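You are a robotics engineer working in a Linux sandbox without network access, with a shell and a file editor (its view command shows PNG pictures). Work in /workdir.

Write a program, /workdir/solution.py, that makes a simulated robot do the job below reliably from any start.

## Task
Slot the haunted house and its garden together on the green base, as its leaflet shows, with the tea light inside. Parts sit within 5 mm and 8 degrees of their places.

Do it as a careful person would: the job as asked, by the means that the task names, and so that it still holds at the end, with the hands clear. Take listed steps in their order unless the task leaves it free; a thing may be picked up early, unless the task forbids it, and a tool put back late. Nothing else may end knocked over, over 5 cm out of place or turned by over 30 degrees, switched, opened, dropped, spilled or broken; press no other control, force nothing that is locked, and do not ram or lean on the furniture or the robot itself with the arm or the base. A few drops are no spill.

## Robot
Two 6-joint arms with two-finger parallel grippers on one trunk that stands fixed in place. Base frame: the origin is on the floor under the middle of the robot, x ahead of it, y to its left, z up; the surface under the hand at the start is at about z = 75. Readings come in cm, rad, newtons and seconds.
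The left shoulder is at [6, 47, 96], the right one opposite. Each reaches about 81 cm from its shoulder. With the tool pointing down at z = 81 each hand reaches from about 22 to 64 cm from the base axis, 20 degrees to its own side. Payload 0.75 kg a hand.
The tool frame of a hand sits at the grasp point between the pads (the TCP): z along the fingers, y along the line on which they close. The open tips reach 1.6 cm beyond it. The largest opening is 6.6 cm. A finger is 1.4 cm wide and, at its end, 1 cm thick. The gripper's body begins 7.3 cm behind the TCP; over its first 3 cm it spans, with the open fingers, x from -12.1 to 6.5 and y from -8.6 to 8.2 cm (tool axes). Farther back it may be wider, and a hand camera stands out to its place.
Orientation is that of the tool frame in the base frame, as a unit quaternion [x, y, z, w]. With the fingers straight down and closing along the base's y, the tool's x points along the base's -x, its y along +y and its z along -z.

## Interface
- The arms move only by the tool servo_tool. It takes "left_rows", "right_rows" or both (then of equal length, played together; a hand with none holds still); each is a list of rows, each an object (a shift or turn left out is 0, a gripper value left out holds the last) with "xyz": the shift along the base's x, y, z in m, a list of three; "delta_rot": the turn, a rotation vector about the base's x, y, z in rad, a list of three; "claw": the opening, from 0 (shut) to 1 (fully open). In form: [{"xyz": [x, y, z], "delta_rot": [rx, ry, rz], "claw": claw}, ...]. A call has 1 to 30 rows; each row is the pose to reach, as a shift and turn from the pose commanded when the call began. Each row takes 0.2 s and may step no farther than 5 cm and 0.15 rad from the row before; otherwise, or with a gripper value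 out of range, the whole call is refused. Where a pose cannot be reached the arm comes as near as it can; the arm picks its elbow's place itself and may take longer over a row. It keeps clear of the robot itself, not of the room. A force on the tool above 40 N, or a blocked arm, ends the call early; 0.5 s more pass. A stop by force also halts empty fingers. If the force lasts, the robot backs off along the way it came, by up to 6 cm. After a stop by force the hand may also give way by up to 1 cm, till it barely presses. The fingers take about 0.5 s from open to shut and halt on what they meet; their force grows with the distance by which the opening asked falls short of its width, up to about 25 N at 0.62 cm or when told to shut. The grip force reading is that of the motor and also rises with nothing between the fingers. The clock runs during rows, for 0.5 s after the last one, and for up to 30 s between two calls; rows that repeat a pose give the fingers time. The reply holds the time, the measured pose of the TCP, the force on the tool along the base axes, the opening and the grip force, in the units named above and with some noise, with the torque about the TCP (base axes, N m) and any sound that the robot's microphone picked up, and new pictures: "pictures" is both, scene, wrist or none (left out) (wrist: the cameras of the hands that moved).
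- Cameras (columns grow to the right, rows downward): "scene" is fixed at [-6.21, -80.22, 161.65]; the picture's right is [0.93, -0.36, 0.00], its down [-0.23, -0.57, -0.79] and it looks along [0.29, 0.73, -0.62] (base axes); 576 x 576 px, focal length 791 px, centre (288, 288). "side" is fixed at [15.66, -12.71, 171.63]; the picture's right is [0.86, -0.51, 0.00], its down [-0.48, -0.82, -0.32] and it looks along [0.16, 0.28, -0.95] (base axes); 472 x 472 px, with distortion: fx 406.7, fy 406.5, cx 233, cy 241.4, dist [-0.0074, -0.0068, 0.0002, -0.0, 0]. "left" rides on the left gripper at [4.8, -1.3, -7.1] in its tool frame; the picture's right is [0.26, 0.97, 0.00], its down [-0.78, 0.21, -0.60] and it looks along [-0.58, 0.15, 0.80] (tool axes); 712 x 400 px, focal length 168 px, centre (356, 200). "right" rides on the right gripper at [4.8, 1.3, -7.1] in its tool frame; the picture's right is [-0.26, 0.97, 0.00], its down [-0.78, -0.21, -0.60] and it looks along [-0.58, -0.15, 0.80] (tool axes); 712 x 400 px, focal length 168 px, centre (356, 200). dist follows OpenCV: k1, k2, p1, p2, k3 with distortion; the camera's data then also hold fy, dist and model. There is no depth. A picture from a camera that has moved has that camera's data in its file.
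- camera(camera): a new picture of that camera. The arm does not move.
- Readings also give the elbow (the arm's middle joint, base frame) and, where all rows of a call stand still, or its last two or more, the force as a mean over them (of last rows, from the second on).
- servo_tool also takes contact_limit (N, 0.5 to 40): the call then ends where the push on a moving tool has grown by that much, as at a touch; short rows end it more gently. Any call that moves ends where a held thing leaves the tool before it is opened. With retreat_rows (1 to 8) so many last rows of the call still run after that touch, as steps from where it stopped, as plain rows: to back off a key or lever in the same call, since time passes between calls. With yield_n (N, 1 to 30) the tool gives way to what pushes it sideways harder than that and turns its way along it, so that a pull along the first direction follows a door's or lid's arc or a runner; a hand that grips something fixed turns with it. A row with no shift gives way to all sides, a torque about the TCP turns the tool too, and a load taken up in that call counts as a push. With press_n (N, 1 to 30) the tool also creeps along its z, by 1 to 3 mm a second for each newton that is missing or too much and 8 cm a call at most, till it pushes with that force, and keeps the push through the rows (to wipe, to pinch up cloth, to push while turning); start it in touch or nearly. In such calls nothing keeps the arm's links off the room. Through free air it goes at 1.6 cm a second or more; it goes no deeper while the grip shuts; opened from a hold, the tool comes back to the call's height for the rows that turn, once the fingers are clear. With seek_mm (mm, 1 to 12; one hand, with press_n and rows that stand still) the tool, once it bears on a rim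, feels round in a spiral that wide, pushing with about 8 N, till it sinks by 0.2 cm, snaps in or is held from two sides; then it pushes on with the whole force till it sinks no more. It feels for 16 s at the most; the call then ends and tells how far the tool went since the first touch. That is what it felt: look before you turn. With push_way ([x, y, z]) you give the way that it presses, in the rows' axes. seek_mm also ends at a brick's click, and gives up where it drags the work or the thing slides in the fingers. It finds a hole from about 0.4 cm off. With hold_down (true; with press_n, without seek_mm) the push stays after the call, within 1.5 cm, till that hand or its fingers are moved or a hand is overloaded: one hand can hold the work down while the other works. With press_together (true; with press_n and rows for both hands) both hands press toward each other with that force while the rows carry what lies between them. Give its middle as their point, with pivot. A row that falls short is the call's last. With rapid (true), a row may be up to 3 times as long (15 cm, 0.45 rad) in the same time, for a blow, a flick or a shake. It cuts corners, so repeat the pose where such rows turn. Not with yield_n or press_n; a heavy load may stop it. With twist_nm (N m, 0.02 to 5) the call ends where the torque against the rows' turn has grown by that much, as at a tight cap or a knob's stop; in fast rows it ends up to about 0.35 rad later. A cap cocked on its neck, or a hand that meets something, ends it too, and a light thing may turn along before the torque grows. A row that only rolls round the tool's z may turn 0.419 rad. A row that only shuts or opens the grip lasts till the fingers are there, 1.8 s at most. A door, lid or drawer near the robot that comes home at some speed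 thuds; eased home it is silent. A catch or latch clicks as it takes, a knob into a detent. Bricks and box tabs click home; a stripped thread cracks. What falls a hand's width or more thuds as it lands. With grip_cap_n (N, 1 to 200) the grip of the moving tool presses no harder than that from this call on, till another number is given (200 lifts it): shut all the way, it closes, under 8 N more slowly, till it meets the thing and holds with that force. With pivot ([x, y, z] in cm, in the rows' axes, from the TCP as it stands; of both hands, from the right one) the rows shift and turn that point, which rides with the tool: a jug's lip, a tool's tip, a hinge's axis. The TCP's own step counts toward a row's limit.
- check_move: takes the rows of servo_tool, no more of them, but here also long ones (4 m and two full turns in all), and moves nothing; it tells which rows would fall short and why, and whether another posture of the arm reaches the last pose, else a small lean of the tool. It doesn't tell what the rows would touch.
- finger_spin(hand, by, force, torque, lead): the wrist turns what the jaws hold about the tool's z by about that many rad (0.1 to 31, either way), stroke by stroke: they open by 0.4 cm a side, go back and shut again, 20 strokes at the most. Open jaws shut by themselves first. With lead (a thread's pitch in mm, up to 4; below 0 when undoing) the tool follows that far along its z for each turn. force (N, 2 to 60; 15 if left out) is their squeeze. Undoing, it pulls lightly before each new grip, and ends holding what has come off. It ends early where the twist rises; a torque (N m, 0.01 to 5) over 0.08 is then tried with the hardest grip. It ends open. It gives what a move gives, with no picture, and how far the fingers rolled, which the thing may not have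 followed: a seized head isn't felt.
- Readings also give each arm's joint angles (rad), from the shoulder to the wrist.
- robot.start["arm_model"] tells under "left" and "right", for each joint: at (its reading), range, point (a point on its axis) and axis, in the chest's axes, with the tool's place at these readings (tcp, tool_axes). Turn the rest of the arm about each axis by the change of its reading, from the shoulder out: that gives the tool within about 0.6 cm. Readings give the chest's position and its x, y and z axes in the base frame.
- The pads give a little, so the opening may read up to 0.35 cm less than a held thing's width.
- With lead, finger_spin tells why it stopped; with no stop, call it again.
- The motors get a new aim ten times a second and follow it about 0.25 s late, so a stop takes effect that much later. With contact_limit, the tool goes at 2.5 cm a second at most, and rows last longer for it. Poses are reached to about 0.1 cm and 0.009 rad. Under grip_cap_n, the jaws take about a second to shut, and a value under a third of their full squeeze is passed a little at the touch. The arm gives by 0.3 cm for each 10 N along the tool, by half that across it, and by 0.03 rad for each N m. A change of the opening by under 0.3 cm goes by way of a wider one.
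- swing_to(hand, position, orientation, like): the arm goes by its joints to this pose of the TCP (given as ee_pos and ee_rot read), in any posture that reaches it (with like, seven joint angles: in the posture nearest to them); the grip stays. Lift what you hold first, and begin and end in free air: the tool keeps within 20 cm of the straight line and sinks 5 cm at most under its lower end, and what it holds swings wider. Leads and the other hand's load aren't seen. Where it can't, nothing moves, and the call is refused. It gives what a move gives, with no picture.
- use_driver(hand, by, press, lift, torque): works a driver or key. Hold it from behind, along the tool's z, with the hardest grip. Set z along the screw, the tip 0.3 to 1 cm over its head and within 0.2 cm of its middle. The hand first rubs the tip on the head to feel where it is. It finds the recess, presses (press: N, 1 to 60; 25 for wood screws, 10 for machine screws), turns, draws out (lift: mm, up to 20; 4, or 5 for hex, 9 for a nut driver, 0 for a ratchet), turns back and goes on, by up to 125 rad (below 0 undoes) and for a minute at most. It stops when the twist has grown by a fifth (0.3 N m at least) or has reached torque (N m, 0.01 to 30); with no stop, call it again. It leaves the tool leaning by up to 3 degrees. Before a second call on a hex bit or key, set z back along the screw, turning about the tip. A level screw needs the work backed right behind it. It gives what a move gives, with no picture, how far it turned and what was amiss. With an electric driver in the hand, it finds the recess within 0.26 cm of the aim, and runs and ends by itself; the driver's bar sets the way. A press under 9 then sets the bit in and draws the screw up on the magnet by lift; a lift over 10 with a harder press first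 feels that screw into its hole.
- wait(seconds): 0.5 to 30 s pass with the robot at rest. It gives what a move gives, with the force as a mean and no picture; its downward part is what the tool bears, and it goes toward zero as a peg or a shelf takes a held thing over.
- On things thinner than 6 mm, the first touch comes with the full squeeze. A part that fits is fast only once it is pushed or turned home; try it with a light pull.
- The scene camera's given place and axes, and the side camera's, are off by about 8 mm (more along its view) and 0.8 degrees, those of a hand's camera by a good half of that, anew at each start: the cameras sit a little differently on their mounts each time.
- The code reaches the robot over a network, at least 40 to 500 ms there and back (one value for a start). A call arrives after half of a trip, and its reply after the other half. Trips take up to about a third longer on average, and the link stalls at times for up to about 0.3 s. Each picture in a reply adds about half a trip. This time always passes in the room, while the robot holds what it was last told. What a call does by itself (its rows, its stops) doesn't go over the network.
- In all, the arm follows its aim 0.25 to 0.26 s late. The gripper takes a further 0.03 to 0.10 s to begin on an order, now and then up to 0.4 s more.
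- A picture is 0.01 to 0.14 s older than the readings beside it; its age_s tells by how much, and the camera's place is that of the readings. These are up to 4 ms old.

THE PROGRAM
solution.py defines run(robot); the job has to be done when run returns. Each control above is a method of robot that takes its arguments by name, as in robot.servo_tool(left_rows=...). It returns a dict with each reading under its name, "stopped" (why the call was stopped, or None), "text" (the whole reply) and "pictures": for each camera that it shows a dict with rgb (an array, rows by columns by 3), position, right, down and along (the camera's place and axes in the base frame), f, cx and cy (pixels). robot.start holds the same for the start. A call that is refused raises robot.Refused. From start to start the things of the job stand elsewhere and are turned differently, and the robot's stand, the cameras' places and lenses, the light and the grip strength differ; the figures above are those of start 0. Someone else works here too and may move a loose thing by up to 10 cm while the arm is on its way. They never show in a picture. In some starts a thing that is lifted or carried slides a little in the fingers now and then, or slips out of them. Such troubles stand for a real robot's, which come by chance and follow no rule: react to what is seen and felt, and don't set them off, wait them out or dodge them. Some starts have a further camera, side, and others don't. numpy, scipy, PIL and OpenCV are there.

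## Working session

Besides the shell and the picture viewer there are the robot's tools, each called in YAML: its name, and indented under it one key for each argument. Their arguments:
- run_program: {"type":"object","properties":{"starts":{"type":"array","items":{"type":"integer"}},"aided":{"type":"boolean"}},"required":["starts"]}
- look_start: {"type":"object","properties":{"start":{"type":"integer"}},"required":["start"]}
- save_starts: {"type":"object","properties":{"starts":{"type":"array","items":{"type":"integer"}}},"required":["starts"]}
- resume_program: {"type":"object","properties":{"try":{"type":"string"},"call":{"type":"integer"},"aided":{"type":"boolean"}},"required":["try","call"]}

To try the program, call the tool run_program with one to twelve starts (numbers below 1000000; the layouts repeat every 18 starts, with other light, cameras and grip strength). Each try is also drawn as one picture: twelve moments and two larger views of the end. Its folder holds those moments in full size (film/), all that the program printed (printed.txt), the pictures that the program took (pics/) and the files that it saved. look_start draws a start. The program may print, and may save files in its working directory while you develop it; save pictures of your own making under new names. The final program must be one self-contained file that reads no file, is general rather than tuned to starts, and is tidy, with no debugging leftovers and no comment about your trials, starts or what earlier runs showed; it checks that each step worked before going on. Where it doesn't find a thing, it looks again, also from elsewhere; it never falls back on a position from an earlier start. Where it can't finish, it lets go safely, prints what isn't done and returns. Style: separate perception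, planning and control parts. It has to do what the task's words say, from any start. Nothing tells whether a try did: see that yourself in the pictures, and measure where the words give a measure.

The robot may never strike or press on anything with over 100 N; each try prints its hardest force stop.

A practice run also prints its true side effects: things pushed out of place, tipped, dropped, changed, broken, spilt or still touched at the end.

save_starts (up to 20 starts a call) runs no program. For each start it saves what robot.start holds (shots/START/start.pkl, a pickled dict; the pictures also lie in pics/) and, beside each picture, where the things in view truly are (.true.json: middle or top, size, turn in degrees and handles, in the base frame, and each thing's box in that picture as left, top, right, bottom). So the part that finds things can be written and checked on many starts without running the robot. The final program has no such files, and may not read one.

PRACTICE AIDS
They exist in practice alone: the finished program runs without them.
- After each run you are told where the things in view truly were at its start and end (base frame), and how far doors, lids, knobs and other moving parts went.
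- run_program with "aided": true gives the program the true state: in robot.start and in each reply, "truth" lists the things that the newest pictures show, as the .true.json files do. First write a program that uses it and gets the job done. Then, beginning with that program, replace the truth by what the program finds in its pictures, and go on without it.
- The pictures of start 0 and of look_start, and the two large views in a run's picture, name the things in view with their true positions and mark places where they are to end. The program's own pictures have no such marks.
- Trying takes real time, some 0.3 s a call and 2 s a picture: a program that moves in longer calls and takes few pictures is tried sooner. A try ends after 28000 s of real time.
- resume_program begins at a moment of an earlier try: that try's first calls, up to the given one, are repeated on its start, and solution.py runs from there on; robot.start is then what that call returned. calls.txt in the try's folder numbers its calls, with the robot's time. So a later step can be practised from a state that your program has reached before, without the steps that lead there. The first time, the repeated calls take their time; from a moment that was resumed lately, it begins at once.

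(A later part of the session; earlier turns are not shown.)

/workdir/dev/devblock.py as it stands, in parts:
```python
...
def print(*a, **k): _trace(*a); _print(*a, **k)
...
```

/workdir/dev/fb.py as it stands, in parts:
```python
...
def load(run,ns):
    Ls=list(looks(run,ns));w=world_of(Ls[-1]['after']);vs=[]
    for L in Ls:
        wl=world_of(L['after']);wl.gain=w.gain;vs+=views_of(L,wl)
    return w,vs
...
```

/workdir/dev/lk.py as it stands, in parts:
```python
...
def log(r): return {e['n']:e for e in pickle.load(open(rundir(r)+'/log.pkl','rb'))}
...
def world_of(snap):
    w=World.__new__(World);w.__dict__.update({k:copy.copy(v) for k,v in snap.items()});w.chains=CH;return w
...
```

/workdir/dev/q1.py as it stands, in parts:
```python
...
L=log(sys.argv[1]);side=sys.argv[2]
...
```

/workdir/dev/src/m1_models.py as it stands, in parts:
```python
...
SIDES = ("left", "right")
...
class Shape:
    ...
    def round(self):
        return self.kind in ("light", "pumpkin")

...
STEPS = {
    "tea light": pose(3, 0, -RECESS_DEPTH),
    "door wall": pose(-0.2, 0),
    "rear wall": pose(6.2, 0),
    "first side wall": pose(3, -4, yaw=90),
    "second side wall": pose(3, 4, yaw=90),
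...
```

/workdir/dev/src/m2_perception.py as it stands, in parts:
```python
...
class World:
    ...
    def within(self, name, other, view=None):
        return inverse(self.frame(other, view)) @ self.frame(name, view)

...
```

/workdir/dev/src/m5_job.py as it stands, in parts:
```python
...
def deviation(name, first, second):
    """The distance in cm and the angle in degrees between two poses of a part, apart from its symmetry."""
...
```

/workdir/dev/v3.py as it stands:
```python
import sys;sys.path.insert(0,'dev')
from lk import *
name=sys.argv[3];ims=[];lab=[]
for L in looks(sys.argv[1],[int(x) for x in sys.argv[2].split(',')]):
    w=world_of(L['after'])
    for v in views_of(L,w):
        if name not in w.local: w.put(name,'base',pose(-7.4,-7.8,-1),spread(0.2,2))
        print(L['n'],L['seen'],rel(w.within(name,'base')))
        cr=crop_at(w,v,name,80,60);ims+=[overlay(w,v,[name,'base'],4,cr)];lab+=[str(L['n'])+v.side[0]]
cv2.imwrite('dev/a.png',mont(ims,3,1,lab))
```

View /workdir/dev/a.png

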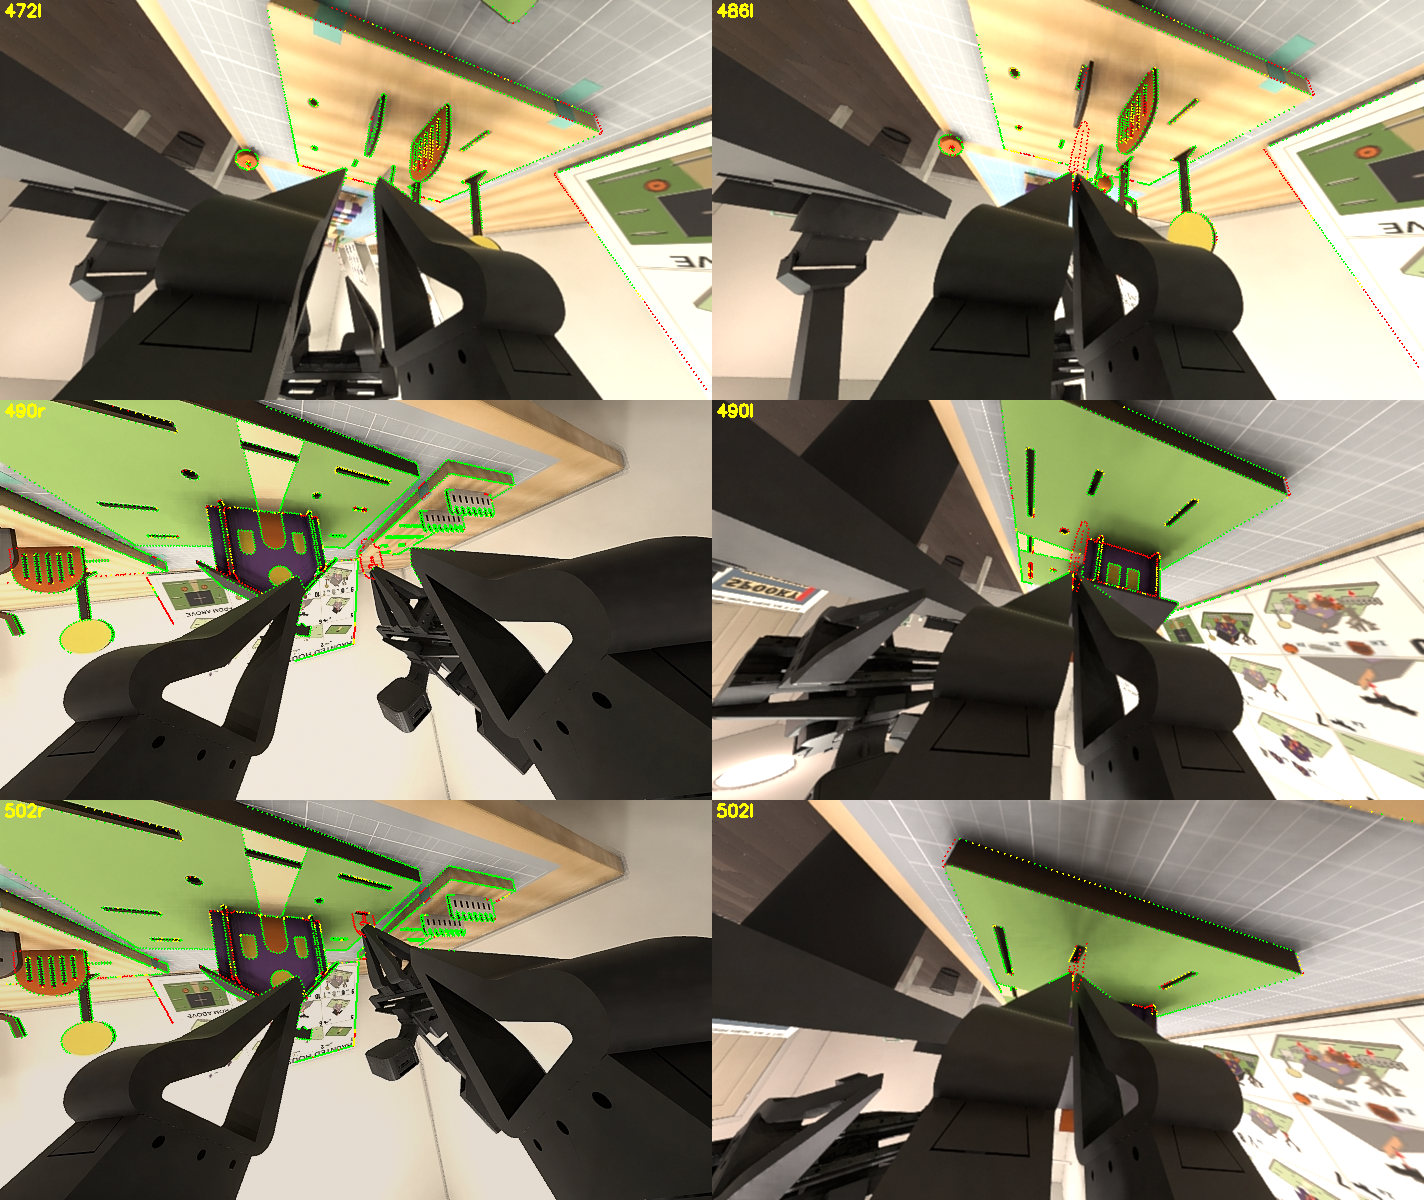

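```bash
cd /workdir; grep -l "not in the fingers" runs/0{15,16,25,26,39,43,48}_*/printed.txt | while read f; do echo "$f: $(grep -vE '^(Traceback|  |_pickle)' $f | uniq -c | sed 's/^ *//' | tr '\n' '|' | cut -c1-330)"; done
cat > dev/g1.py <<'E'
import pickle,glob,numpy as np
for d in sorted(glob.glob('/workdir/runs/04[38]_*')):
    try: L=pickle.load(open(d+'/log.pkl','rb'))
    except Exception as e: print(d,'-');continue
    if d.endswith('104'): print(L[50].keys(), L[50].get('reply',{}).keys() if 'reply' in L[50] else '')
    break
E
python3 dev/g1.py; cat dev/q1.py
```

```text
runs/016_start52/printed.txt: 2 tea light: no grip was found for it|1 bat: it is not where it was|4 moon: it is not in the fingers|1 moon: the arm did not get through|1 moon: it is not in the fingers|1 moon: the arm did not get through|1 moon: no way was found to put it down|1 Not done: moon|
runs/025_start59/printed.txt: 1 roof: it is not in the fingers|7 bat: it does not go in|8 tall tree: no grip was found for it|7 first pumpkin: no grip was found for it|1 first fence: it has turned in the fingers|1 Not done: bat, tall tree, first pumpkin|
runs/026_start75/printed.txt: 1 moon: it sticks|1 moon: it is not in the fingers|3 moon: the arm did not get through|1 moon: the arms keep meeting things, so it is left|1 first pumpkin: the arms keep meeting things, so it is left|1 second pumpkin: the arms keep meeting things, so it is left|1 gate: the arms keep meeting things, so it is left|1 first fence: t
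runs/026_start77/printed.txt: 2 forked tree: it sticks|2 forked tree: the arm did not get through|1 forked tree: it is not in the fingers|1 forked tree: the arm did not get through|1 forked tree: the arms keep meeting things, so it is left|1 gravestone: the arms keep meeting things, so it is left|1 ghost: the arms keep meeting things, so it is left|1 moon: t
runs/026_start81/printed.txt: 1 forked tree: the arm did not get through|1 forked tree: it is not in the fingers|1 forked tree: the arm did not get through|1 forked tree: it is not in the fingers|1 forked tree: the arm did not get through|1 forked tree: the arms keep meeting things, so it is left|1 gravestone: the arms keep meeting things, so it is left|1 gh
runs/043_start106/printed.txt: 1 gravestone: it is not in the fingers|1 All parts are in their places.|
runs/048_start121/printed.txt: 1 tall tree: it is not in the fingers|1 tall tree: it is not where it was|1 tall tree: it was not found|2 ghost: it does not go in|1 Not done: tall tree|
runs/048_start127/printed.txt: 1 forked tree: it is not in the fingers|1 forked tree: it was not found|5 gravestone: it does not go in|1 gravestone: it has turned in the fingers|6 gravestone: no way was found to put it down|1 |
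import sys;sys.path.insert(0,'dev')
from lk import *
L=log(sys.argv[1]);side=sys.argv[2]
for n in range(int(sys.argv[3]),int(sys.argv[4])+1):
    e=L.get(n)
    if e is None: continue
    if n==int(sys.argv[3]) and len(sys.argv)>5: print(e.keys())
    r=e.get('reply',e)
    rows=e.get('args',{}).get(side+'_rows') if 'args' in e else None
    print(n,r.get('time_s'),r.get(side+'_ee_pos'),'F',r.get(side+'_wrist_force'),'T',r.get(side+'_wrist_torque'),'gap',r.get(side+'_finger_gap'),r.get(side+'_gripper_force'),len(rows) if rows else None,np.round(np.array(rows[-1]['xyz'])*100,2) if rows else '',(r.get('stopped') or '')[:70])
```

```bash
cd /workdir; grep -c "left the tool" runs/0{15,16,25,26,39,43,48}_*/trace.txt | grep -v ":0"; grep -h -A1 "left the tool" runs/0{15,16,25,26,39,43,48}_*/trace.txt | grep TEXT | sort | uniq -c
cat > dev/g1.py <<'E'
import pickle,glob,numpy as np,re
for d in sorted(glob.glob('/workdir/runs/04[38]_*'))+sorted(glob.glob('/workdir/runs/039_*')):
    try: L=pickle.load(open(d+'/log.pkl','rb'))
    except Exception as e: print(d,'-');continue
    shut={'left':False,'right':False};F=[];free=[]
    for e in L:
        r=e.get('reply',e)
        for s in shut:
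            rows=e.get('args',{}).get(s+'_rows') or []
            for row in rows:
                if 'claw' in row: shut[s]=row['claw']==0
            if s+'_gripper_force' not in r: continue
            if shut[s]: F.append((r[s+'_gripper_force'],e['n'],r[s+'_finger_gap']))
            else: free.append(r[s+'_gripper_force'])
    F.sort()
    print(d[-12:],'low',F[:4],'median',F[len(F)//2][0],'free max',max(free))
E
python3 dev/g1.py
```

```text
runs/016_start52/trace.txt:4
runs/016_start56/trace.txt:1
runs/026_start75/trace.txt:1
runs/026_start77/trace.txt:1
runs/026_start81/trace.txt:3
runs/026_start83/trace.txt:1
runs/026_start84/trace.txt:1
runs/043_start95/trace.txt:1
runs/048_start121/trace.txt:1
runs/048_start127/trace.txt:4
      1 [228 488s]    TEXT heard: thud
      1 [231 554s]    TEXT heard: thud
      1 [401 902s]    TEXT heard: thud, thud, thud
043_start100 low [(0.4, 378, 0.31), (24.2, 399, 0.22), (24.2, 660, 0.18), (24.3, 334, 0.29)] median 25.0 free max 1.3
043_start101 low [(32.0, 92, 3.5), (32.2, 214, 0.16), (32.2, 294, 0.25), (32.2, 295, 0.25)] median 33.0 free max 1.8
043_start102 low [(32.1, 149, 0.17), (32.1, 584, 2.61), (32.2, 588, 2.61), (32.2, 590, 2.61)] median 33.0 free max 1.6
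043_start103 low [(27.9, 852, 0.19), (28.1, 625, 2.6), (28.1, 713, 2.59), (28.2, 271, 0.25)] median 29.0 free max 1.2
043_start105 low [(32.2, 351, 0.27), (32.3, 148, 0.17), (32.3, 168, 0.17), (32.3, 689, 0.19)] median 33.0 free max 1.0
043_start106 low [(20.2, 569, 0.0), (25.1, 63, 0.72), (25.1, 275, 0.28), (25.2, 206, 0.17)] median 26.0 free max 24.7
043_start109 low [(26.0, 165, 0.19), (26.1, 226, 0.19), (26.1, 237, 0.19), (26.1, 568, 0.22)] median 27.0 free max 0.3
043_start113 low [(0.1, 524, 0.32), (31.8, 440, 0.25), (32.1, 113, 3.51), (32.2, 307, 0.24)] median 33.0 free max 2.0
043_start114 low [(32.1, 52, 3.48), (32.2, 51, 3.48), (32.2, 58, 3.48), (32.2, 625, 0.18)] median 33.0 free max 1.2
/043_start95 low [(25.7, 481, 0.0), (32.0, 335, 0.24), (32.1, 172, 0.18), (32.2, 323, 0.24)] median 33.0 free max 1.2
/043_start98 low [(32.2, 179, 0.2), (32.2, 212, 0.18), (32.2, 297, 0.22), (32.2, 548, 2.64)] median 33.0 free max 2.5
/043_start99 low [(32.0, 615, 2.58), (32.1, 593, 2.62), (32.2, 226, 0.18), (32.2, 620, 2.58)] median 33.0 free max 31.7
048_start104 low [(32.0, 772, 0.19), (32.2, 228, 0.19), (32.2, 393, 0.28), (32.2, 439, 0.27)] median 33.0 free max 2.2
048_start107 low [(26.0, 414, 0.26), (26.3, 141, 0.19), (26.3, 156, 0.16), (26.3, 309, 0.25)] median 27.0 free max 1.5
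048_start108 low [(32.2, 85, 0.15), (32.2, 137, 0.18), (32.2, 518, 0.26), (32.3, 54, 3.49)] median 33.0 free max 1.6
048_start110 low [(32.2, 522, 0.17), (32.2, 655, 2.61), (32.2, 720, 0.19), (32.3, 119, 0.17)] median 33.0 free max 1.6
048_start111 low [(32.1, 341, 0.26), (32.1, 501, 0.26), (32.1, 809, 0.19), (32.2, 505, 0.26)] median 33.0 free max 1.5
048_start112 low [(0.1, 89, 0.28), (31.9, 372, 0.27), (32.1, 310, 0.21), (32.2, 308, 0.21)] median 33.0 free max 0.8
048_start115 low [(27.2, 108, 0.19), (27.3, 369, 0.3), (27.3, 370, 0.3), (27.3, 425, 0.23)] median 28.0 free max 1.9
048_start121 low [(24.4, 367, 0.01), (24.4, 382, 0.01), (24.6, 389, 0.01), (24.7, 369, 0.01)] median 32.0 free max 1.5
048_start124 low [(23.9, 284, 0.27), (24.2, 314, 0.25), (24.2, 803, 0.19), (24.3, 96, 0.18)] median 25.0 free max 1.4
048_start127 low [(0.0, 485, 0.19), (0.0, 488, 0.19), (0.0, 489, 0.19), (0.0, 492, 0.19)] median 0.1 free max 1.1
048_start131 low [(28.0, 280, 0.26), (28.2, 123, 0.19), (28.2, 352, 0.24), (28.3, 195, 0.18)] median 29.0 free max 2.1
048_start132 low [(24.2, 626, 0.2), (24.3, 135, 0.21), (24.3, 222, 0.19), (24.4, 59, 3.5)] median 25.0 free max 1.9
/039_start85 low [(32.2, 168, 0.2), (32.2, 733, 0.16), (32.2, 755, 0.17), (32.3, 265, 0.23)] median 33.0 free max 0.6
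/039_start87 low [(25.2, 587, 2.61), (25.2, 779, 2.65), (25.3, 48, 3.52), (25.3, 77, 0.18)] median 26.0 free max 1.5
/039_start88 low [(32.1, 221, 0.17), (32.1, 515, 0.18), (32.1, 637, 0.21), (32.2, 207, 0.17)] median 33.0 free max 1.8
/039_start89 low [(30.1, 176, 0.16), (30.2, 57, 3.49), (30.2, 83, 0.19), (30.2, 460, 0.17)] median 31.0 free max 1.3
/039_start90 low [(32.0, 588, 2.57), (32.1, 335, 0.27), (32.1, 372, 0.28), (32.2, 444, 0.19)] median 33.0 free max 2.1
/039_start91 low [(24.0, 530, 0.2), (24.0, 609, 0.32), (24.2, 186, 0.19), (24.2, 708, 0.29)] median 25.0 free max 2.0
/039_start92 low [(28.0, 573, 0.24), (28.2, 49, 3.48), (28.2, 755, 0.17), (28.3, 106, 0.19)] median 29.0 free max 1.7
/039_start93 low [(22.1, 212, 0.21), (22.1, 342, 0.27), (22.1, 738, 0.2), (22.1, 770, 0.19)] median 23.0 free max 0.7
/039_start94 low [(32.0, 59, 3.49), (32.1, 410, 0.2), (32.2, 205, 0.16), (32.3, 307, 0.25)] median 33.0 free max 2.3
/039_start95 low [(32.2, 181, 0.26), (32.2, 311, 0.24), (32.2, 378, 0.27), (32.3, 239, 0.2)] median 33.0 free max 1.8
/039_start96 low [(0.2, 133, 0.28), (29.0, 248, 0.24), (29.1, 90, 0.18), (29.2, 237, 0.24)] median 30.0 free max 1.0
/039_start97 low [(30.3, 119, 0.2), (30.3, 304, 0.21), (30.3, 420, 0.2), (30.3, 698, 0.16)] median 31.0 free max 1.0
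```

```bash
cd /workdir; grep -E "tip \[.*False" runs/0{39,43,48}_*/trace.txt | grep -v 048_start127 | cut -c1-215 | head -20
cat > dev/g2.py <<'E'
import pickle,glob,numpy as np,re
S=[]
for d in sorted(glob.glob('/workdir/runs/04[38]_*'))+sorted(glob.glob('/workdir/runs/039_*')):
    L=pickle.load(open(d+'/log.pkl','rb'))
    for i,e in enumerate(L[:-4]):
        for s in ('left','right'):
            rows=e.get('args',{}).get(s+'_rows') or []
            if rows and abs(rows[0].get('claw',1)*6.6-0.38)<0.02:
                P=[np.array(L[k].get('reply',L[k])[s+'_ee_pos']) for k in range(i-1,i+4)]
                S.append((np.linalg.norm(P[2]-P[1]),d[-12:],e['n'],(P[2]-P[1]).round(2),(P[4]-P[0]).round(2),L[i+2].get('reply',L[i+2]).get('stopped')))
S.sort(key=lambda x:-x[0]);print(len(S),np.percentile([x[0] for x in S],[50,80,90,95,99]))
for x in S[:14]: print(x[1:5],(x[5] or '')[:30])
print([x[1:3] for x in S if x[5]])
E
python3 dev/g2.py
```

```text
runs/039_start89/trace.txt:[658 1225s]    look l: base (168, 0.73) F (6, 0.41) | r: base (558, 0.74) F (82, 0.4)  in base [-3.95 -5.19  0.05] [ 0.54  0.31 14.76] tip [ 0.16 -0.06  0.53] lean 29 False [('r', 'door wa
runs/039_start90/trace.txt:[610 1192s]    look l: base (193, 0.82) F (13, 0.47) | r: base (563, 0.77) F (77, 0.38)  in base [-3.94 -5.11  0.07] [   1.12    0.54 -164.8 ] tip [-0.24  0.08  0.43] lean 26 False [('r', 
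runs/039_start95/trace.txt:[636 1442s]    look r: base (770, 0.8) F (73, 0.42)  in base [-3.8  -5.07  1.31] [ 0.4   0.45 45.13] tip [ 0.26 -0.13  1.05] lean 61 False 
runs/043_start101/trace.txt:[689 1410s]    look l: base (154, 0.79) F (6, 0.5) | r: base (657, 0.81) F (67, 0.35)  in base [-3.94 -5.12  0.02] [  0.81  -0.08 -90.18] tip [0.01 0.2  0.59] lean 27 False [('r', 'right'
runs/043_start103/trace.txt:[574 1378s]    look l: base (735, 0.83) F (57, 0.33)  in base [-3.83  4.02  0.98] [ -0.14   1.03 150.37] tip [-0.07 -0.06  0.62] lean 28 False 
runs/043_start103/trace.txt:[599 1434s]    look r: base (255, 0.78) F (10, 0.47) | l: base (177, 0.73) F (46, 0.43)  in base [-3.71  4.08  0.66] [ -0.38  -0.52 -47.12] tip [0.15 0.07 0.46] lean 11 False 
runs/043_start103/trace.txt:[782 1934s]    look l: base (727, 0.83) F (66, 0.43)  in base [-3.64  3.96  1.21] [ 0.16 -0.6  12.77] tip [ 0.26 -0.05  0.52] lean 26 False 
runs/043_start106/trace.txt:[702 1435s]    look l: base (663, 0.79) F (65, 0.42)  in base [-3.85  4.13  1.32] [ 0.15  0.13 74.87] tip [ 0.03 -0.09  0.6 ] lean 27 False 
runs/043_start113/trace.txt:[352 805s]    look r: base (586, 0.82) F (7, 0.49)  in base [-7.3  -7.81  0.35] [ 0.63  0.34 -0.25] tip [ 0.03 -1.4   1.67] lean 45 False 
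runs/043_start114/trace.txt:[510 1046s]    look r: base (123, 0.85) F (0, 0.0) | l: base (80, 0.84) F (0, 0.0)  in base [-3.78  4.17  0.29] [-0.    1.13  0.14] tip [ 0.11 -0.    0.4 ] lean 8 False 
runs/043_start114/trace.txt:[551 1155s]    look l: base (161, 0.74) F (0, 0.0) | r: base (188, 0.81) F (48, 0.36)  in base [-3.87 -5.26  0.13] [ -0.99   0.84 149.91] tip [-0.26 -0.28  0.7 ] lean 10 False 
runs/043_start95/trace.txt:[473 908s]    look l: base (169, 0.06) F (123, 0.21)  in base [ 2.66 10.73 20.18] [-3.89 -4.59 85.07] tip [-0.03 -2.16  6.84] lean 17 False [('l', 'base', (169, 0.06)), ('l', 'roof', (146,
runs/043_start95/trace.txt:[476 916s]    look l: base (193, 0.04) F (51, 0.29)  in base [ 2.9  12.28 19.75] [-3.49 -4.63 87.95] tip [-0.03 -2.16  6.84] lean 17 False [('l', 'base', (193, 0.04)), ('l', 'wall rack', (
runs/043_start95/trace.txt:[478 924s]    look l: base (159, 0.03) F (115, 0.11)  in base [ 5.85 14.31 18.57] [-7.26 -5.46 94.05] tip [-0.03 -2.16  6.84] lean 17 False [('l', 'base', (159, 0.03)), ('l', 'wall rack', 
runs/043_start98/trace.txt:[668 1312s]    look l: base (253, 0.78) F (15, 0.43) | r: base (557, 0.77) F (73, 0.38)  in base [-3.98 -5.11  0.23] [  0.42  -0.21 -29.83] tip [0.09 0.03 0.77] lean 29 False [('r', 'door 
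runs/048_start111/trace.txt:[665 1620s]    look l: base (615, 0.82) F (67, 0.43)  in base [-3.81  3.99  1.19] [ -0.58  -0.33 -15.53] tip [0.18 0.05 0.58] lean 27 False 
runs/048_start112/trace.txt:[661 1471s]    look r: base (627, 0.72) F (85, 0.39)  in base [-3.71 -4.86  1.58] [  0.04  -0.57 -26.93] tip [0.24 0.13 0.5 ] lean 33 False [('r', 'door wall', (69, 0.31)), ('r', 'first s
runs/048_start112/trace.txt:[668 1481s]    look l: base (156, 0.7) F (2, 0.0) | r: base (674, 0.72) F (87, 0.41)  in base [-3.72 -5.02  0.84] [  0.61  -1.1  -27.9 ] tip [0.24 0.13 0.5 ] lean 33 False [('r', 'right',
runs/048_start112/trace.txt:[671 1488s]    look l: base (152, 0.68) F (9, 0.42) | r: base (655, 0.72) F (83, 0.38)  in base [-3.72 -4.86  1.75] [  0.48  -0.93 -27.66] tip [0.24 0.13 0.5 ] lean 33 False 
runs/048_start112/trace.txt:[686 1513s]    look l: base (144, 0.69) F (0, 0.0) | r: base (642, 0.73) F (82, 0.41)  in base [-3.58 -5.08  0.84] [  0.84  -1.23 -30.19] tip [0.21 0.12 0.5 ] lean 32 False [('r', 'right'
549 [0.08124038 0.18493242 0.23698088 0.27433504 0.40462943]
('048_start127', 477, array([ 0.03, -0.15,  0.6 ]), array([ 0.29, -0.26,  0.72])) stopped in row 2 (left hand): 
('/043_start99', 333, array([-0.11, -0.23,  0.54]), array([-0.17, -0.36,  0.65])) 
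('043_start109', 549, array([ 0.  , -0.33,  0.36]), array([ 0.14, -0.03,  0.13])) 
('043_start101', 362, array([-0.2 ,  0.29, -0.32]), array([-0.02,  0.1 , -0.26])) 
('043_start114', 603, array([ 0.18,  0.13, -0.37]), array([ 0.22, -0.01, -0.96])) 
('/039_start94', 120, array([-0.27, -0.11, -0.29]), array([-0.15,  0.06, -0.58])) 
('/039_start87', 66, array([-0.26,  0.3 , -0.02]), array([-0.3 ,  0.04,  0.01])) 
('043_start106', 647, array([-0.09,  0.19,  0.31]), array([-0.08,  0.21,  0.28])) 
('/043_start98', 755, array([ 0.2 , -0.09, -0.29]), array([ 0.1 ,  0.14, -0.61])) 
('/043_start95', 390, array([ 0.1 , -0.25,  0.24]), array([ 0.11, -0.3 ,  0.33])) 
('043_start103', 342, array([ 0.27, -0.05, -0.23]), array([-0.12,  0.1 , -0.26])) 
('048_start108', 649, array([ 0.15, -0.14,  0.28]), array([-0.1 , -0.16, -0.11])) 
('043_start113', 165, array([ 0.18, -0.1 , -0.26]), array([-0.01, -0.13, -0.12])) 
('043_start106', 526, array([ 0.06,  0.32, -0.05]), array([-0.12,  0.25,  0.11])) 
[('048_start127', 477)]
```

```bash
cd /workdir; for f in runs/0{39,43,48}_*/printed.txt; do echo "$(echo $f | cut -d/ -f2): $(grep -vE '^(Traceback|  |_pickle|All parts)' $f | uniq -c | sed 's/^ *//' | tr '\n' '|' | cut -c1-260) [sitsFalse $(grep -c 'sits -> False' $(dirname $f)/trace.txt)]"; done; grep -n "first pumpkin\|second pumpkin" runs/048_start111/printed.txt; grep -nE "bat|review" runs/048_start111/trace.txt | tail -12 | cut -c1-220
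```

```text
039_start85:  [sitsFalse 1]
039_start87:  [sitsFalse 1]
039_start88:  [sitsFalse 2]
039_start89:  [sitsFalse 7]
039_start90:  [sitsFalse 0]
039_start91: 8 moon: it sticks|1 Not done: moon| [sitsFalse 1]
039_start92:  [sitsFalse 1]
039_start93:  [sitsFalse 0]
039_start94:  [sitsFalse 2]
039_start95: 1 tea light: it lies otherwise than it did|7 tea light: no grip was found for it|1 first pumpkin: the fingers did not get round it|1 first pumpkin: it does not go in|1 Not done: tea light, door wall, rear wall, first side wall, second side wall, roof, bat| [sitsFalse 9]
039_start96: 3 gate: no way was found to put it down| [sitsFalse 2]
039_start97:  [sitsFalse 1]
043_start100:  [sitsFalse 0]
043_start101:  [sitsFalse 3]
043_start102:  [sitsFalse 5]
043_start103: 2 first pumpkin: it lies otherwise than it did|1 first pumpkin: it has turned in the fingers|2 first pumpkin: it does not go in| [sitsFalse 11]
043_start105:  [sitsFalse 0]
043_start106: 1 gravestone: it is not in the fingers| [sitsFalse 2]
043_start109:  [sitsFalse 6]
043_start113:  [sitsFalse 5]
043_start114:  [sitsFalse 2]
043_start95: 4 tall tree: the arm did not get through|1 tall tree: the arms keep meeting things, so it is left|1 gravestone: the arms keep meeting things, so it is left|1 ghost: the arms keep meeting things, so it is left|1 moon: the arms keep meeting things, so it is left [sitsFalse 1]
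043_start98:  [sitsFalse 6]
043_start99:  [sitsFalse 3]
048_start104:  [sitsFalse 3]
048_start107:  [sitsFalse 4]
048_start108:  [sitsFalse 2]
048_start110:  [sitsFalse 1]
048_start111: 1 first pumpkin: it lies otherwise than it did|1 bat: it does not show in its place| [sitsFalse 3]
048_start112:  [sitsFalse 7]
048_start115:  [sitsFalse 2]
048_start121: 1 tall tree: it is not in the fingers|1 tall tree: it is not where it was|1 tall tree: it was not found|2 ghost: it does not go in|1 Not done: tall tree| [sitsFalse 15]
048_start124:  [sitsFalse 3]
048_start127: 1 forked tree: it is not in the fingers|1 forked tree: it was not found|5 gravestone: it does not go in|1 gravestone: it has turned in the fingers|6 gravestone: no way was found to put it down|1 | [sitsFalse 27]
048_start131:  [sitsFalse 3]
048_start132:  [sitsFalse 2]
1:first pumpkin: it lies otherwise than it did
207:[275 561s] ===== bat 
208:[275 561s] take bat right lean 45 pinch [0.  1.4 1.7] at [ 35.79 -12.65  75.71] tilt 0 -> roof True
217:[287 587s] put bat right roof True [0.   0.   0.41]
225:[296 608s]   enter -> bat e 1.78 aside [0. 0.] h 1.67 off [-0.02  0.16] F -0.7
226:[302 613s]   lower bat floor None force 8.0: 1.20(1) 0.71(2) 0.79(3) 0.11(2) 0.10(5) 0.13(7)
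680:[856 2054s] review 
688:[868 2091s]   review -> ['bat']
689:bat: it does not show in its place
690:[868 2091s] ===== bat {'unsure': True}
691:[868 2091s] search ('bat', array([35.9 , 16.87, 89.05]))
695:[873 2105s]    find bat 2 True base [35.84 16.65 87.44] [-7.6   0.22  1.87] tilt 8 3.7s
```

```bash
cd /workdir; sed -n '226,236p;680,705p' runs/048_start111/trace.txt | cut -c1-250; cat > dev/g3.py <<'E'
import sys;sys.path.insert(0,'dev')
from lk import *
for d in sorted(glob.glob('/workdir/runs/04[38]_*')):
    try: E=pickle.load(open(d+'/end.pkl','rb'))
    except Exception as e: print(d[-12:],'-');continue
    w=world_of(E['world'] if 'world' in E else E);out=[]
    for n in STEPS:
        if n in w.local and w.parent[n] not in SIDES:
            a,b=deviation(n,w.within(n,'base'),STEPS[n])
            if a>0.3 or b>4: out.append(f"{n} {a:.2f} {b:.1f}")
    print(d[-12:],out)
E
python3 dev/g3.py
```

```text
[302 613s]   lower bat floor None force 8.0: 1.20(1) 0.71(2) 0.79(3) 0.11(2) 0.10(5) 0.13(7)
[303 614s]    look l: base (232, 0.73) F (39, 0.69) | r: base (65, 0.7) F (15, 0.71)  in base [ 3.3   0.04 10.9 ] [-0.33  0.01  0.2 ] tip [ 0.   -1.24  1.7 ] lean 45 True 
[303 614s]   sits -> True h -0.01 [0.04 0.52] [ 0.03  0.01 -0.01]
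[303 614s] true_up [ 3.3   0.04 10.9 ] [-0.33  0.01  0.2 ]
[305 618s]     settle 1 calls -> 0.8 [ 0.09 -0.08  0.  ] [0.96 0.31 0.11]
[306 618s]    look l: base (234, 0.73) F (44, 0.75) | r: base (70, 0.62) F (15, 0.72)  in base [ 2.91  0.08 10.93] [-0.41  0.56  1.05] tip [ 0.   -1.22  1.68] lean 46 True 
[306 618s]   true_up -> [ 2.91  0.08 10.93] [-0.41  0.56  1.05]
[308 623s]   grip -> 1.10 gap 1.14 force 0.1
[310 626s]    look l: base (238, 0.74) F (66, 0.82) | r: base (100, 0.69) F (31, 0.88)  in base [ 2.88  0.05 11.  ] [-7.21 -0.89 -0.07] 
[310 626s] ===== forked tree 
[310 626s] take forked tree left lean 27 pinch [0.  0.  3.4] at [44.23 -4.65 76.55] tilt 0 -> base True
[856 2054s] review 
[858 2059s]    look l: base (185, 0.86) 
[858 2059s] park left
[861 2066s]    look r: base (249, 0.86) 
[861 2066s] park right
[865 2080s]    look l: base (196, 0.88) 
[865 2080s] park left
[868 2091s]    look r: base (144, 0.85) 
[868 2091s]   review -> ['bat']
bat: it does not show in its place
[868 2091s] ===== bat {'unsure': True}
[868 2091s] search ('bat', array([35.9 , 16.87, 89.05]))
[868 2091s] park right
[871 2100s]    look l: base (135, 0.85) 
[873 2105s]    look l: base (48, 0.8) 
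[873 2105s]    find bat 2 True base [35.84 16.65 87.44] [-7.6   0.22  1.87] tilt 8 3.7s
[873 2105s] park left
[874 2112s] park right
All parts are in their places.
[875 2113s] cpu 969.419164056
043_start100 []
043_start101 []
043_start102 []
043_start103 ['tea light 0.05 5.3', 'moon 0.34 3.4']
043_start105 []
043_start106 []
043_start109 []
043_start113 ['moon 0.34 3.3']
043_start114 []
/043_start95 ['tall tree 12.65 10.4', 'gravestone 32.34 0.2', 'ghost 20.69 0.1', 'moon 18.25 0.3', 'first pumpkin 34.63 102.7', 'second pumpkin 40.21 47.0', 'gate 26.27 0.1', 'first fence 30.90 0.3', 'second fence 14.87 0.3']
/043_start98 []
/043_start99 ['tea light 0.03 4.5']
048_start104 []
048_start107 []
048_start108 []
048_start110 []
048_start111 ['bat 0.25 7.4']
048_start112 []
048_start115 []
048_start121 ['tall tree 57.72 118.8']
048_start124 []
048_start127 ['tall tree 39.26 82.6', 'gravestone 22.21 59.6', 'ghost 20.14 7.0', 'moon 17.59 7.3', 'first pumpkin 41.08 50.0', 'second pumpkin 34.71 0.2', 'gate 26.20 7.1', 'first fence 31.12 7.1', 'second fence 14.98 7.1']
048_start131 []
048_start132 []
```

```bash
cd /workdir; for f in runs/0{25,26,39,43,48}_*/trace.txt; do echo "$(echo $f | cut -d/ -f2) $(grep -B1 '===== forked tree' $f | head -1 | grep -oE 'in base \[[^]]*\] \[[^]]*\]') $(grep -m1 'take bat' $f | grep -oE '(left|right) lean [0-9]+ pinch \[[^]]*\]')"; done | awk '{print}' | cut -c1-130; python3 dev/v3.py 048.111 303,310 bat >/dev/null; grep -n "\"bat\"" dev/src/m1*.py | head; grep -n -A8 "^BAT" dev/src/m1*.py
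```

```text
025_start57  
025_start58 in base [ 3.06 -0.08 10.86] [-1.88 -0.12  0.21] right lean 45 pinch [0.   1.25 1.6 ]
025_start59  right lean 27 pinch [0.   0.   2.05]
025_start61 in base [ 2.91 -0.01 10.91] [  0.71  -0.36 179.18] right lean 36 pinch [0.   1.25 1.6 ]
025_start64 in base [ 3.04 -0.02 10.88] [-6.96 -0.17  0.16] right lean 27 pinch [0.   1.25 1.6 ]
025_start65 in base [ 3.02  0.01 10.95] [ 0.09  0.71 -0.13] right lean 27 pinch [0.   1.25 1.6 ]
025_start66 in base [ 3.12 -0.02 10.82] [-0.38 -0.55  1.  ] right lean 45 pinch [0.   1.25 1.6 ]
025_start67 in base [ 2.93  0.02 10.94] [-0.29 -0.27 -3.12] right lean 45 pinch [0.   1.25 1.6 ]
025_start69 in base [ 3.11 -0.06 10.88] [-0.71  0.14 -0.06] right lean 27 pinch [0.   1.25 1.6 ]
025_start70 in base [ 3.1  -0.01 10.89] [ 0.   -0.27  0.57] right lean 45 pinch [0.   1.25 1.6 ]
025_start71 in base [ 2.96 -0.02 10.91] [-0.42 -0.66  0.92] right lean 36 pinch [0.   1.25 1.6 ]
025_start86 in base [ 2.99  0.06 10.87] [-0.27  0.09 -0.06] right lean 45 pinch [0.   1.25 1.6 ]
026_start72 in base [ 2.99 -0.1  10.9 ] [0.05 0.08 0.64] right lean 27 pinch [0.  1.4 1.7]
026_start73 in base [ 3.    0.05 10.89] [-0.89 -0.73  1.86] right lean 45 pinch [0.  1.4 1.7]
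026_start74 in base [ 3.05 -0.04 10.88] [ 0.14 -0.13 -0.96] right lean 36 pinch [0.  1.4 1.7]
026_start75 in base [ 2.92 -0.03 11.02] [ 0.15 -0.79  1.41] right lean 45 pinch [0.  1.4 1.7]
026_start76 in base [ 3.03 -0.03 10.82] [-0.19  0.42  0.01] right lean 45 pinch [0.  1.4 1.7]
026_start77 in base [ 3.08  0.   10.9 ] [  0.93   0.01 179.39] right lean 45 pinch [0.  1.4 1.7]
026_start79 in base [ 2.99  0.05 10.8 ] [-0.8   0.7   0.01] right lean 36 pinch [0.  1.4 1.7]
026_start80 in base [ 3.04  0.08 10.92] [ 0.04 -0.6   0.83] right lean 27 pinch [0.  1.4 1.7]
026_start81 in base [ 3.09 -0.03 10.85] [-1.13  0.09 -0.46] right lean 36 pinch [0.  1.4 1.7]
026_start82 in base [ 2.92 -0.   10.82] [-0.69 -0.84 -0.29] right lean 27 pinch [0.  1.4 1.7]
026_start83 in base [ 3.04  0.07 10.88] [0.14 0.76 0.89] right lean 27 pinch [0.  1.4 1.7]
026_start84 in base [ 3.07  0.07 10.81] [-0.57 -0.15  1.06] right lean 45 pinch [0.  1.4 1.7]
039_start85 in base [ 3.06 -0.01 10.95] [-0.24 -0.36 -1.87] right lean 45 pinch [0.  1.4 1.7]
039_start87 in base [ 3.    0.1  10.91] [-1.11  0.46 -0.44] right lean 27 pinch [0.  1.4 1.7]
039_start88 in base [ 2.96 -0.01 10.86] [ 0.41 -0.02 -0.59] right lean 36 pinch [0.  1.4 1.7]
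039_start89 in base [ 3.13  0.04 10.9 ] [-1.04 -0.59 -0.22] right lean 36 pinch [0.  1.4 1.7]
039_start90 in base [ 2.96  0.05 10.94] [-0.17 -0.27 -0.28] right lean 27 pinch [0.  1.4 1.7]
039_start91 in base [ 3.1   0.04 10.9 ] [ 0.22 -0.15 -1.01] right lean 45 pinch [0.  1.4 1.7]
039_start92 in base [ 2.84 -0.1  10.85] [-0.18  0.22  0.91] right lean 36 pinch [0.  1.4 1.7]
039_start93 in base [ 3.01  0.09 10.97] [-0.25 -0.56  0.07] right lean 45 pinch [0.  1.4 1.7]
039_start94 in base [ 3.05 -0.04 10.78] [-0.29  0.76  1.96] right lean 45 pinch [0.  1.4 1.7]
039_start95  
039_start96 in base [ 3.02 -0.01 10.98] [-0.25 -0.45 -0.19] right lean 36 pinch [0.  1.4 1.7]
039_start97 in base [ 3.12 -0.01 10.8 ] [-0.56 -0.03 -1.06] right lean 36 pinch [0.  1.4 1.7]
043_start100 in base [ 3.11 -0.04 10.86] [-0.6   0.62 -0.24] right lean 27 pinch [0.  1.4 1.7]
043_start101 in base [ 2.95 -0.   10.89] [-1.22  0.04  0.1 ] right lean 27 pinch [0.  1.4 1.7]
043_start102 in base [ 3.09  0.04 10.81] [-0.64 -0.03  0.62] right lean 45 pinch [0.  1.4 1.7]
043_start103 in base [ 3.2   0.09 10.87] [-0.17 -0.86  1.41] right lean 45 pinch [0.  1.4 1.7]
043_start105 in base [ 3.04 -0.1  10.86] [-1.97  0.72  0.54] right lean 27 pinch [ 0.  -1.4  1.7]
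043_start106 in base [ 3.06  0.01 10.87] [-0.29 -0.66 -1.08] right lean 45 pinch [0.  1.4 1.7]
043_start109 in base [ 3.01  0.07 10.87] [-0.07 -0.37 -0.15] right lean 45 pinch [0.  1.4 1.7]
043_start113 in base [ 3.05  0.05 10.92] [ 0.16 -0.47  0.42] right lean 45 pinch [0.  1.4 1.7]
043_start114 in base [ 3.02  0.04 10.9 ] [-0.35 -0.18 -2.54] right lean 36 pinch [0.  1.4 1.7]
043_start95 in base [ 3.1   0.06 10.89] [-1.16 -0.01 -0.54] right lean 45 pinch [0.  1.4 1.7]
043_start98 in base [ 2.99 -0.   10.87] [ 0.11 -0.04  1.58] right lean 27 pinch [0.  1.4 1.7]
043_start99 in base [ 3.04  0.04 10.81] [0.63 0.11 1.15] right lean 36 pinch [0.  1.4 1.7]
048_start104 in base [ 3.03  0.08 10.87] [-0.   -0.18  1.36] right lean 45 pinch [0.  1.4 1.7]
048_start107 in base [ 3.04 -0.06 10.85] [-0.65 -0.51  0.61] right lean 36 pinch [0.  1.4 1.7]
048_start108 in base [ 3.14  0.03 10.83] [0.3  0.68 0.45] right lean 27 pinch [0.  1.4 1.7]
048_start110 in base [ 3.07 -0.01 10.86] [-0.57 -0.13 -0.21] right lean 36 pinch [0.  1.4 1.7]
048_start111 in base [ 2.88  0.05 11.  ] [-7.21 -0.89 -0.07] right lean 45 pinch [0.  1.4 1.7]
048_start112 in base [ 3.15  0.09 10.85] [-0.48 -0.33 -0.17] right lean 45 pinch [0.  1.4 1.7]
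048_start115 in base [ 2.84  0.02 10.84] [-0.4   0.52  0.35] right lean 36 pinch [0.  1.4 1.7]
048_start121 in base [ 2.86  0.07 10.91] [-0.17 -1.07 -1.86] right lean 45 pinch [0.  1.4 1.7]
048_start124 in base [ 2.98 -0.05 10.86] [-0.26 -0.01  0.01] right lean 45 pinch [0.  1.4 1.7]
048_start127 in base [ 2.99  0.09 10.88] [-0.03  0.31 -0.02] right lean 45 pinch [0.  1.4 1.7]
048_start131 in base [ 3.03  0.06 10.89] [0.29 0.18 0.34] right lean 45 pinch [0.  1.4 1.7]
048_start132 in base [ 3.    0.11 10.93] [-0.26 -0.72  0.01] right lean 36 pinch [0.  1.4 1.7]
174:        "bat": plate(
292:    "bat": ("garden rack", pose(-3.8, -3.8, -0.9)),
303:    "bat": pose(3, 0, 10.4 + RIDGE + CREST - 1.78),
317:SUPPORT = {"bat": "roof", "tall tree": "forked tree"}
322:           "roof": (1.8,), "bat": (1.78,), "tall tree": (5.3, 2.95),
```

View /workdir/dev/a.png

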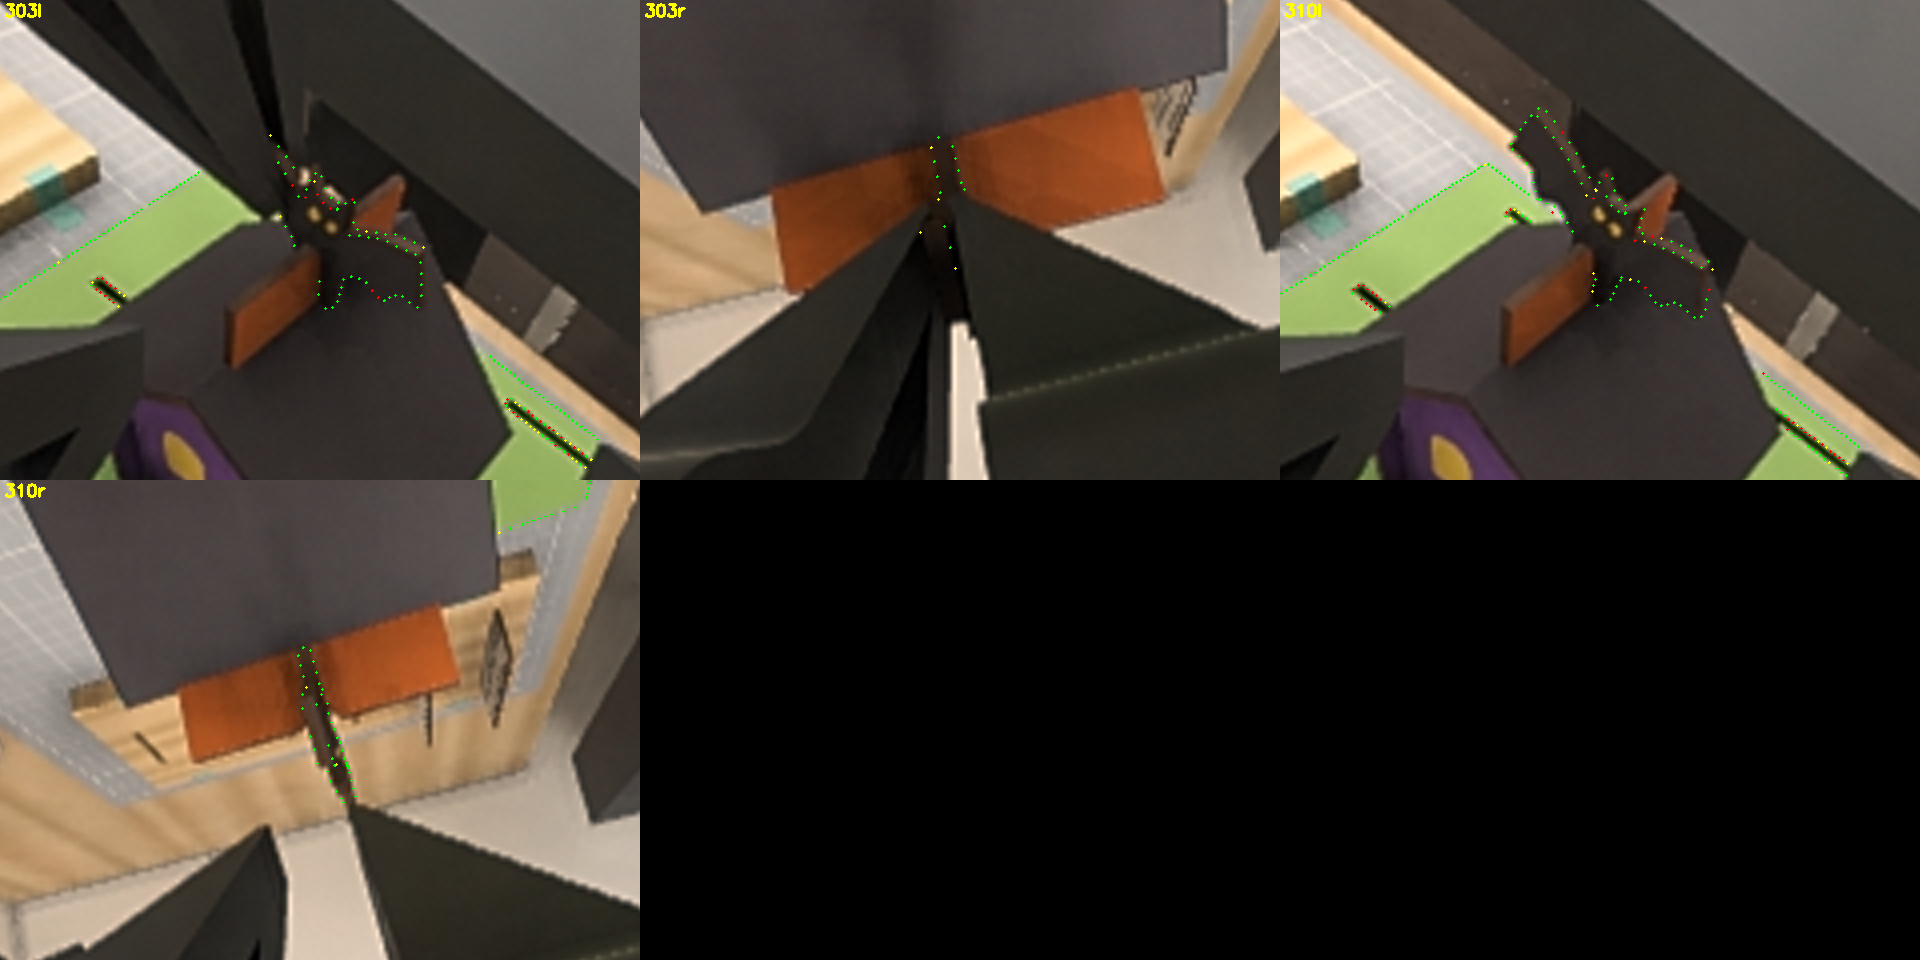

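```bash
cd /workdir; sed -n '174,186p' dev/src/m1*.py; grep -n "CREST\|^PLY\|^RIDGE" dev/src/m1*.py; sed -n '296,326p' dev/src/m1*.py; python3 dev/q1.py 048.111 right 303 310 | cut -c1-200; cat dev/devblock.py | sed -n '1,200p' | grep -n "pickle.dump" | cut -c1-260
```

```text
        "bat": plate(
            mirrored([(0.19, 0.78), (0.19, 0.35), (0.38, 0), (0.62, 0), (0.68, 1.3), (1.3, 1.68),
                      (1.9, 1.45), (2.25, 2.0), (2.9, 2.02), (2.45, 3.27), (1.5, 3.0), (0.6, 2.48),
                      (0.5, 3.2), (0.2, 2.8)]), BLACK, [],
            ((0, 2.05, 0), (1.4, 1.7, 1), (-1.4, 1.7, 1)), ((0.75, 1.3),)),
    }


RIDGE = 0.386
CREST = 1.8
EAVES = 4.89


19:PLY = 0.3
182:RIDGE = 0.386
183:CREST = 1.8
192:    crest = plywood(mirrored([(3.2, -0.1), (3.2, CREST), (0.42, CREST), (0.19, CREST - 0.55),
193:                              (0.19, CREST - 1.0)]), ORANGE, frame=pose(z=RIDGE))
303:    "bat": pose(3, 0, 10.4 + RIDGE + CREST - 1.78),
STEPS = {
    "tea light": pose(3, 0, -RECESS_DEPTH),
    "door wall": pose(-0.2, 0),
    "rear wall": pose(6.2, 0),
    "first side wall": pose(3, -4, yaw=90),
    "second side wall": pose(3, 4, yaw=90),
    "roof": pose(3, 0, 10.4, yaw=90),
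    "bat": pose(3, 0, 10.4 + RIDGE + CREST - 1.78),
    "forked tree": pose(4.3, 10),
    "tall tree": pose(4.3, 10, yaw=90),
    "gravestone": pose(-2.8, 10),
    "ghost": pose(1.0, -10.3),
    "moon": pose(6.4, -10.3),
    "first pumpkin": pose(-3.9, 4.2),
    "second pumpkin": pose(-3.9, -5.2),
    "gate": pose(-7.4, 0),
    "first fence": pose(-7.4, -7.8),
    "second fence": pose(-7.4, 7.8),
}

# The parts that are set on another part, and those that have to wait for another one.
SUPPORT = {"bat": "roof", "tall tree": "forked tree"}
NEEDS = {**dict(zip(list(STEPS)[1:7], STEPS)), **SUPPORT}

# The heights over its place at which a part enters what guides it, if not the length of a tab.
ENTRIES = {"tea light": (RECESS_DEPTH,), "first side wall": (6.85, 3.75), "second side wall": (6.85, 3.75),
           "roof": (1.8,), "bat": (1.78,), "tall tree": (5.3, 2.95),
           "first pumpkin": (PEG,), "second pumpkin": (PEG,)}

# The hand, in its tool frame. A finger is given by rows of z, its two x and its inner and outer y.
MAX_GAP = 6.6
303 613.6 [35.7, 14.56, 89.5] F [0.6, 0.2, 6.7] T [-0.01, 0.1, 0.02] gap 0.28 33.0 1 [0 0 0] 
304 616.8 [35.88, 14.68, 89.5] F [0.3, 0.2, 1.2] T [0.16, -0.02, 0.01] gap 0.28 32.3 1 [-0.07  0.44  1.99] 
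305 617.6 [35.5, 14.62, 89.38] F [2.5, 4.1, 0.5] T [-0.01, -0.04, -0.08] gap 0.28 33.2 1 [-0.33  0.    0.  ] 
306 618.4 [35.49, 14.62, 89.38] F [2.1, 4.6, -1.4] T [-0.01, -0.04, -0.07] gap 0.28 32.9 1 [0 0 0] 
307 621.6 [35.35, 14.6, 89.47] F [-0.4, -1.0, -0.3] T [0.09, -0.01, -0.01] gap 0.28 33.0 1 [0.05 0.03 0.15] 
308 622.8 [35.51, 14.58, 89.3] F [4.8, 5.2, 0.3] T [-0.01, 0.07, 0.08] gap 1.14 0.1 2 [0 0 0] 
309 624.7 [35.66, 10.82, 93.71] F [4.3, 6.5, -1.1] T [0.01, -0.04, -0.05] gap 1.14 0.2 6 [ 0.42 -4.33  4.54] 
310 625.5 [35.65, 10.8, 93.69] F [4.5, 7.1, -0.5] T [0.0, -0.04, -0.06] gap 1.14 0.1 1 [0 0 0] 
53:        with open('looks.pkl', 'ab') as o: pickle.dump(L, o)
89:        pickle.dump(dict(world=_snap(job.world), aim=job.arms.aim, play=job.arms.play, extra={k: v for k, v in job.__dict__.items() if k not in ('world', 'arms', 'views', 'sightings', 'fit', 'survey', 'pair_pumpkins')}), open(f"state_{_S['n']}.pkl", 'wb'))
99:        pickle.dump(_S['log'], open('log.pkl', 'wb')); say('cpu', time.process_time() - t0)
100:        pickle.dump(_snap(job.world), open('end.pkl', 'wb'))
```

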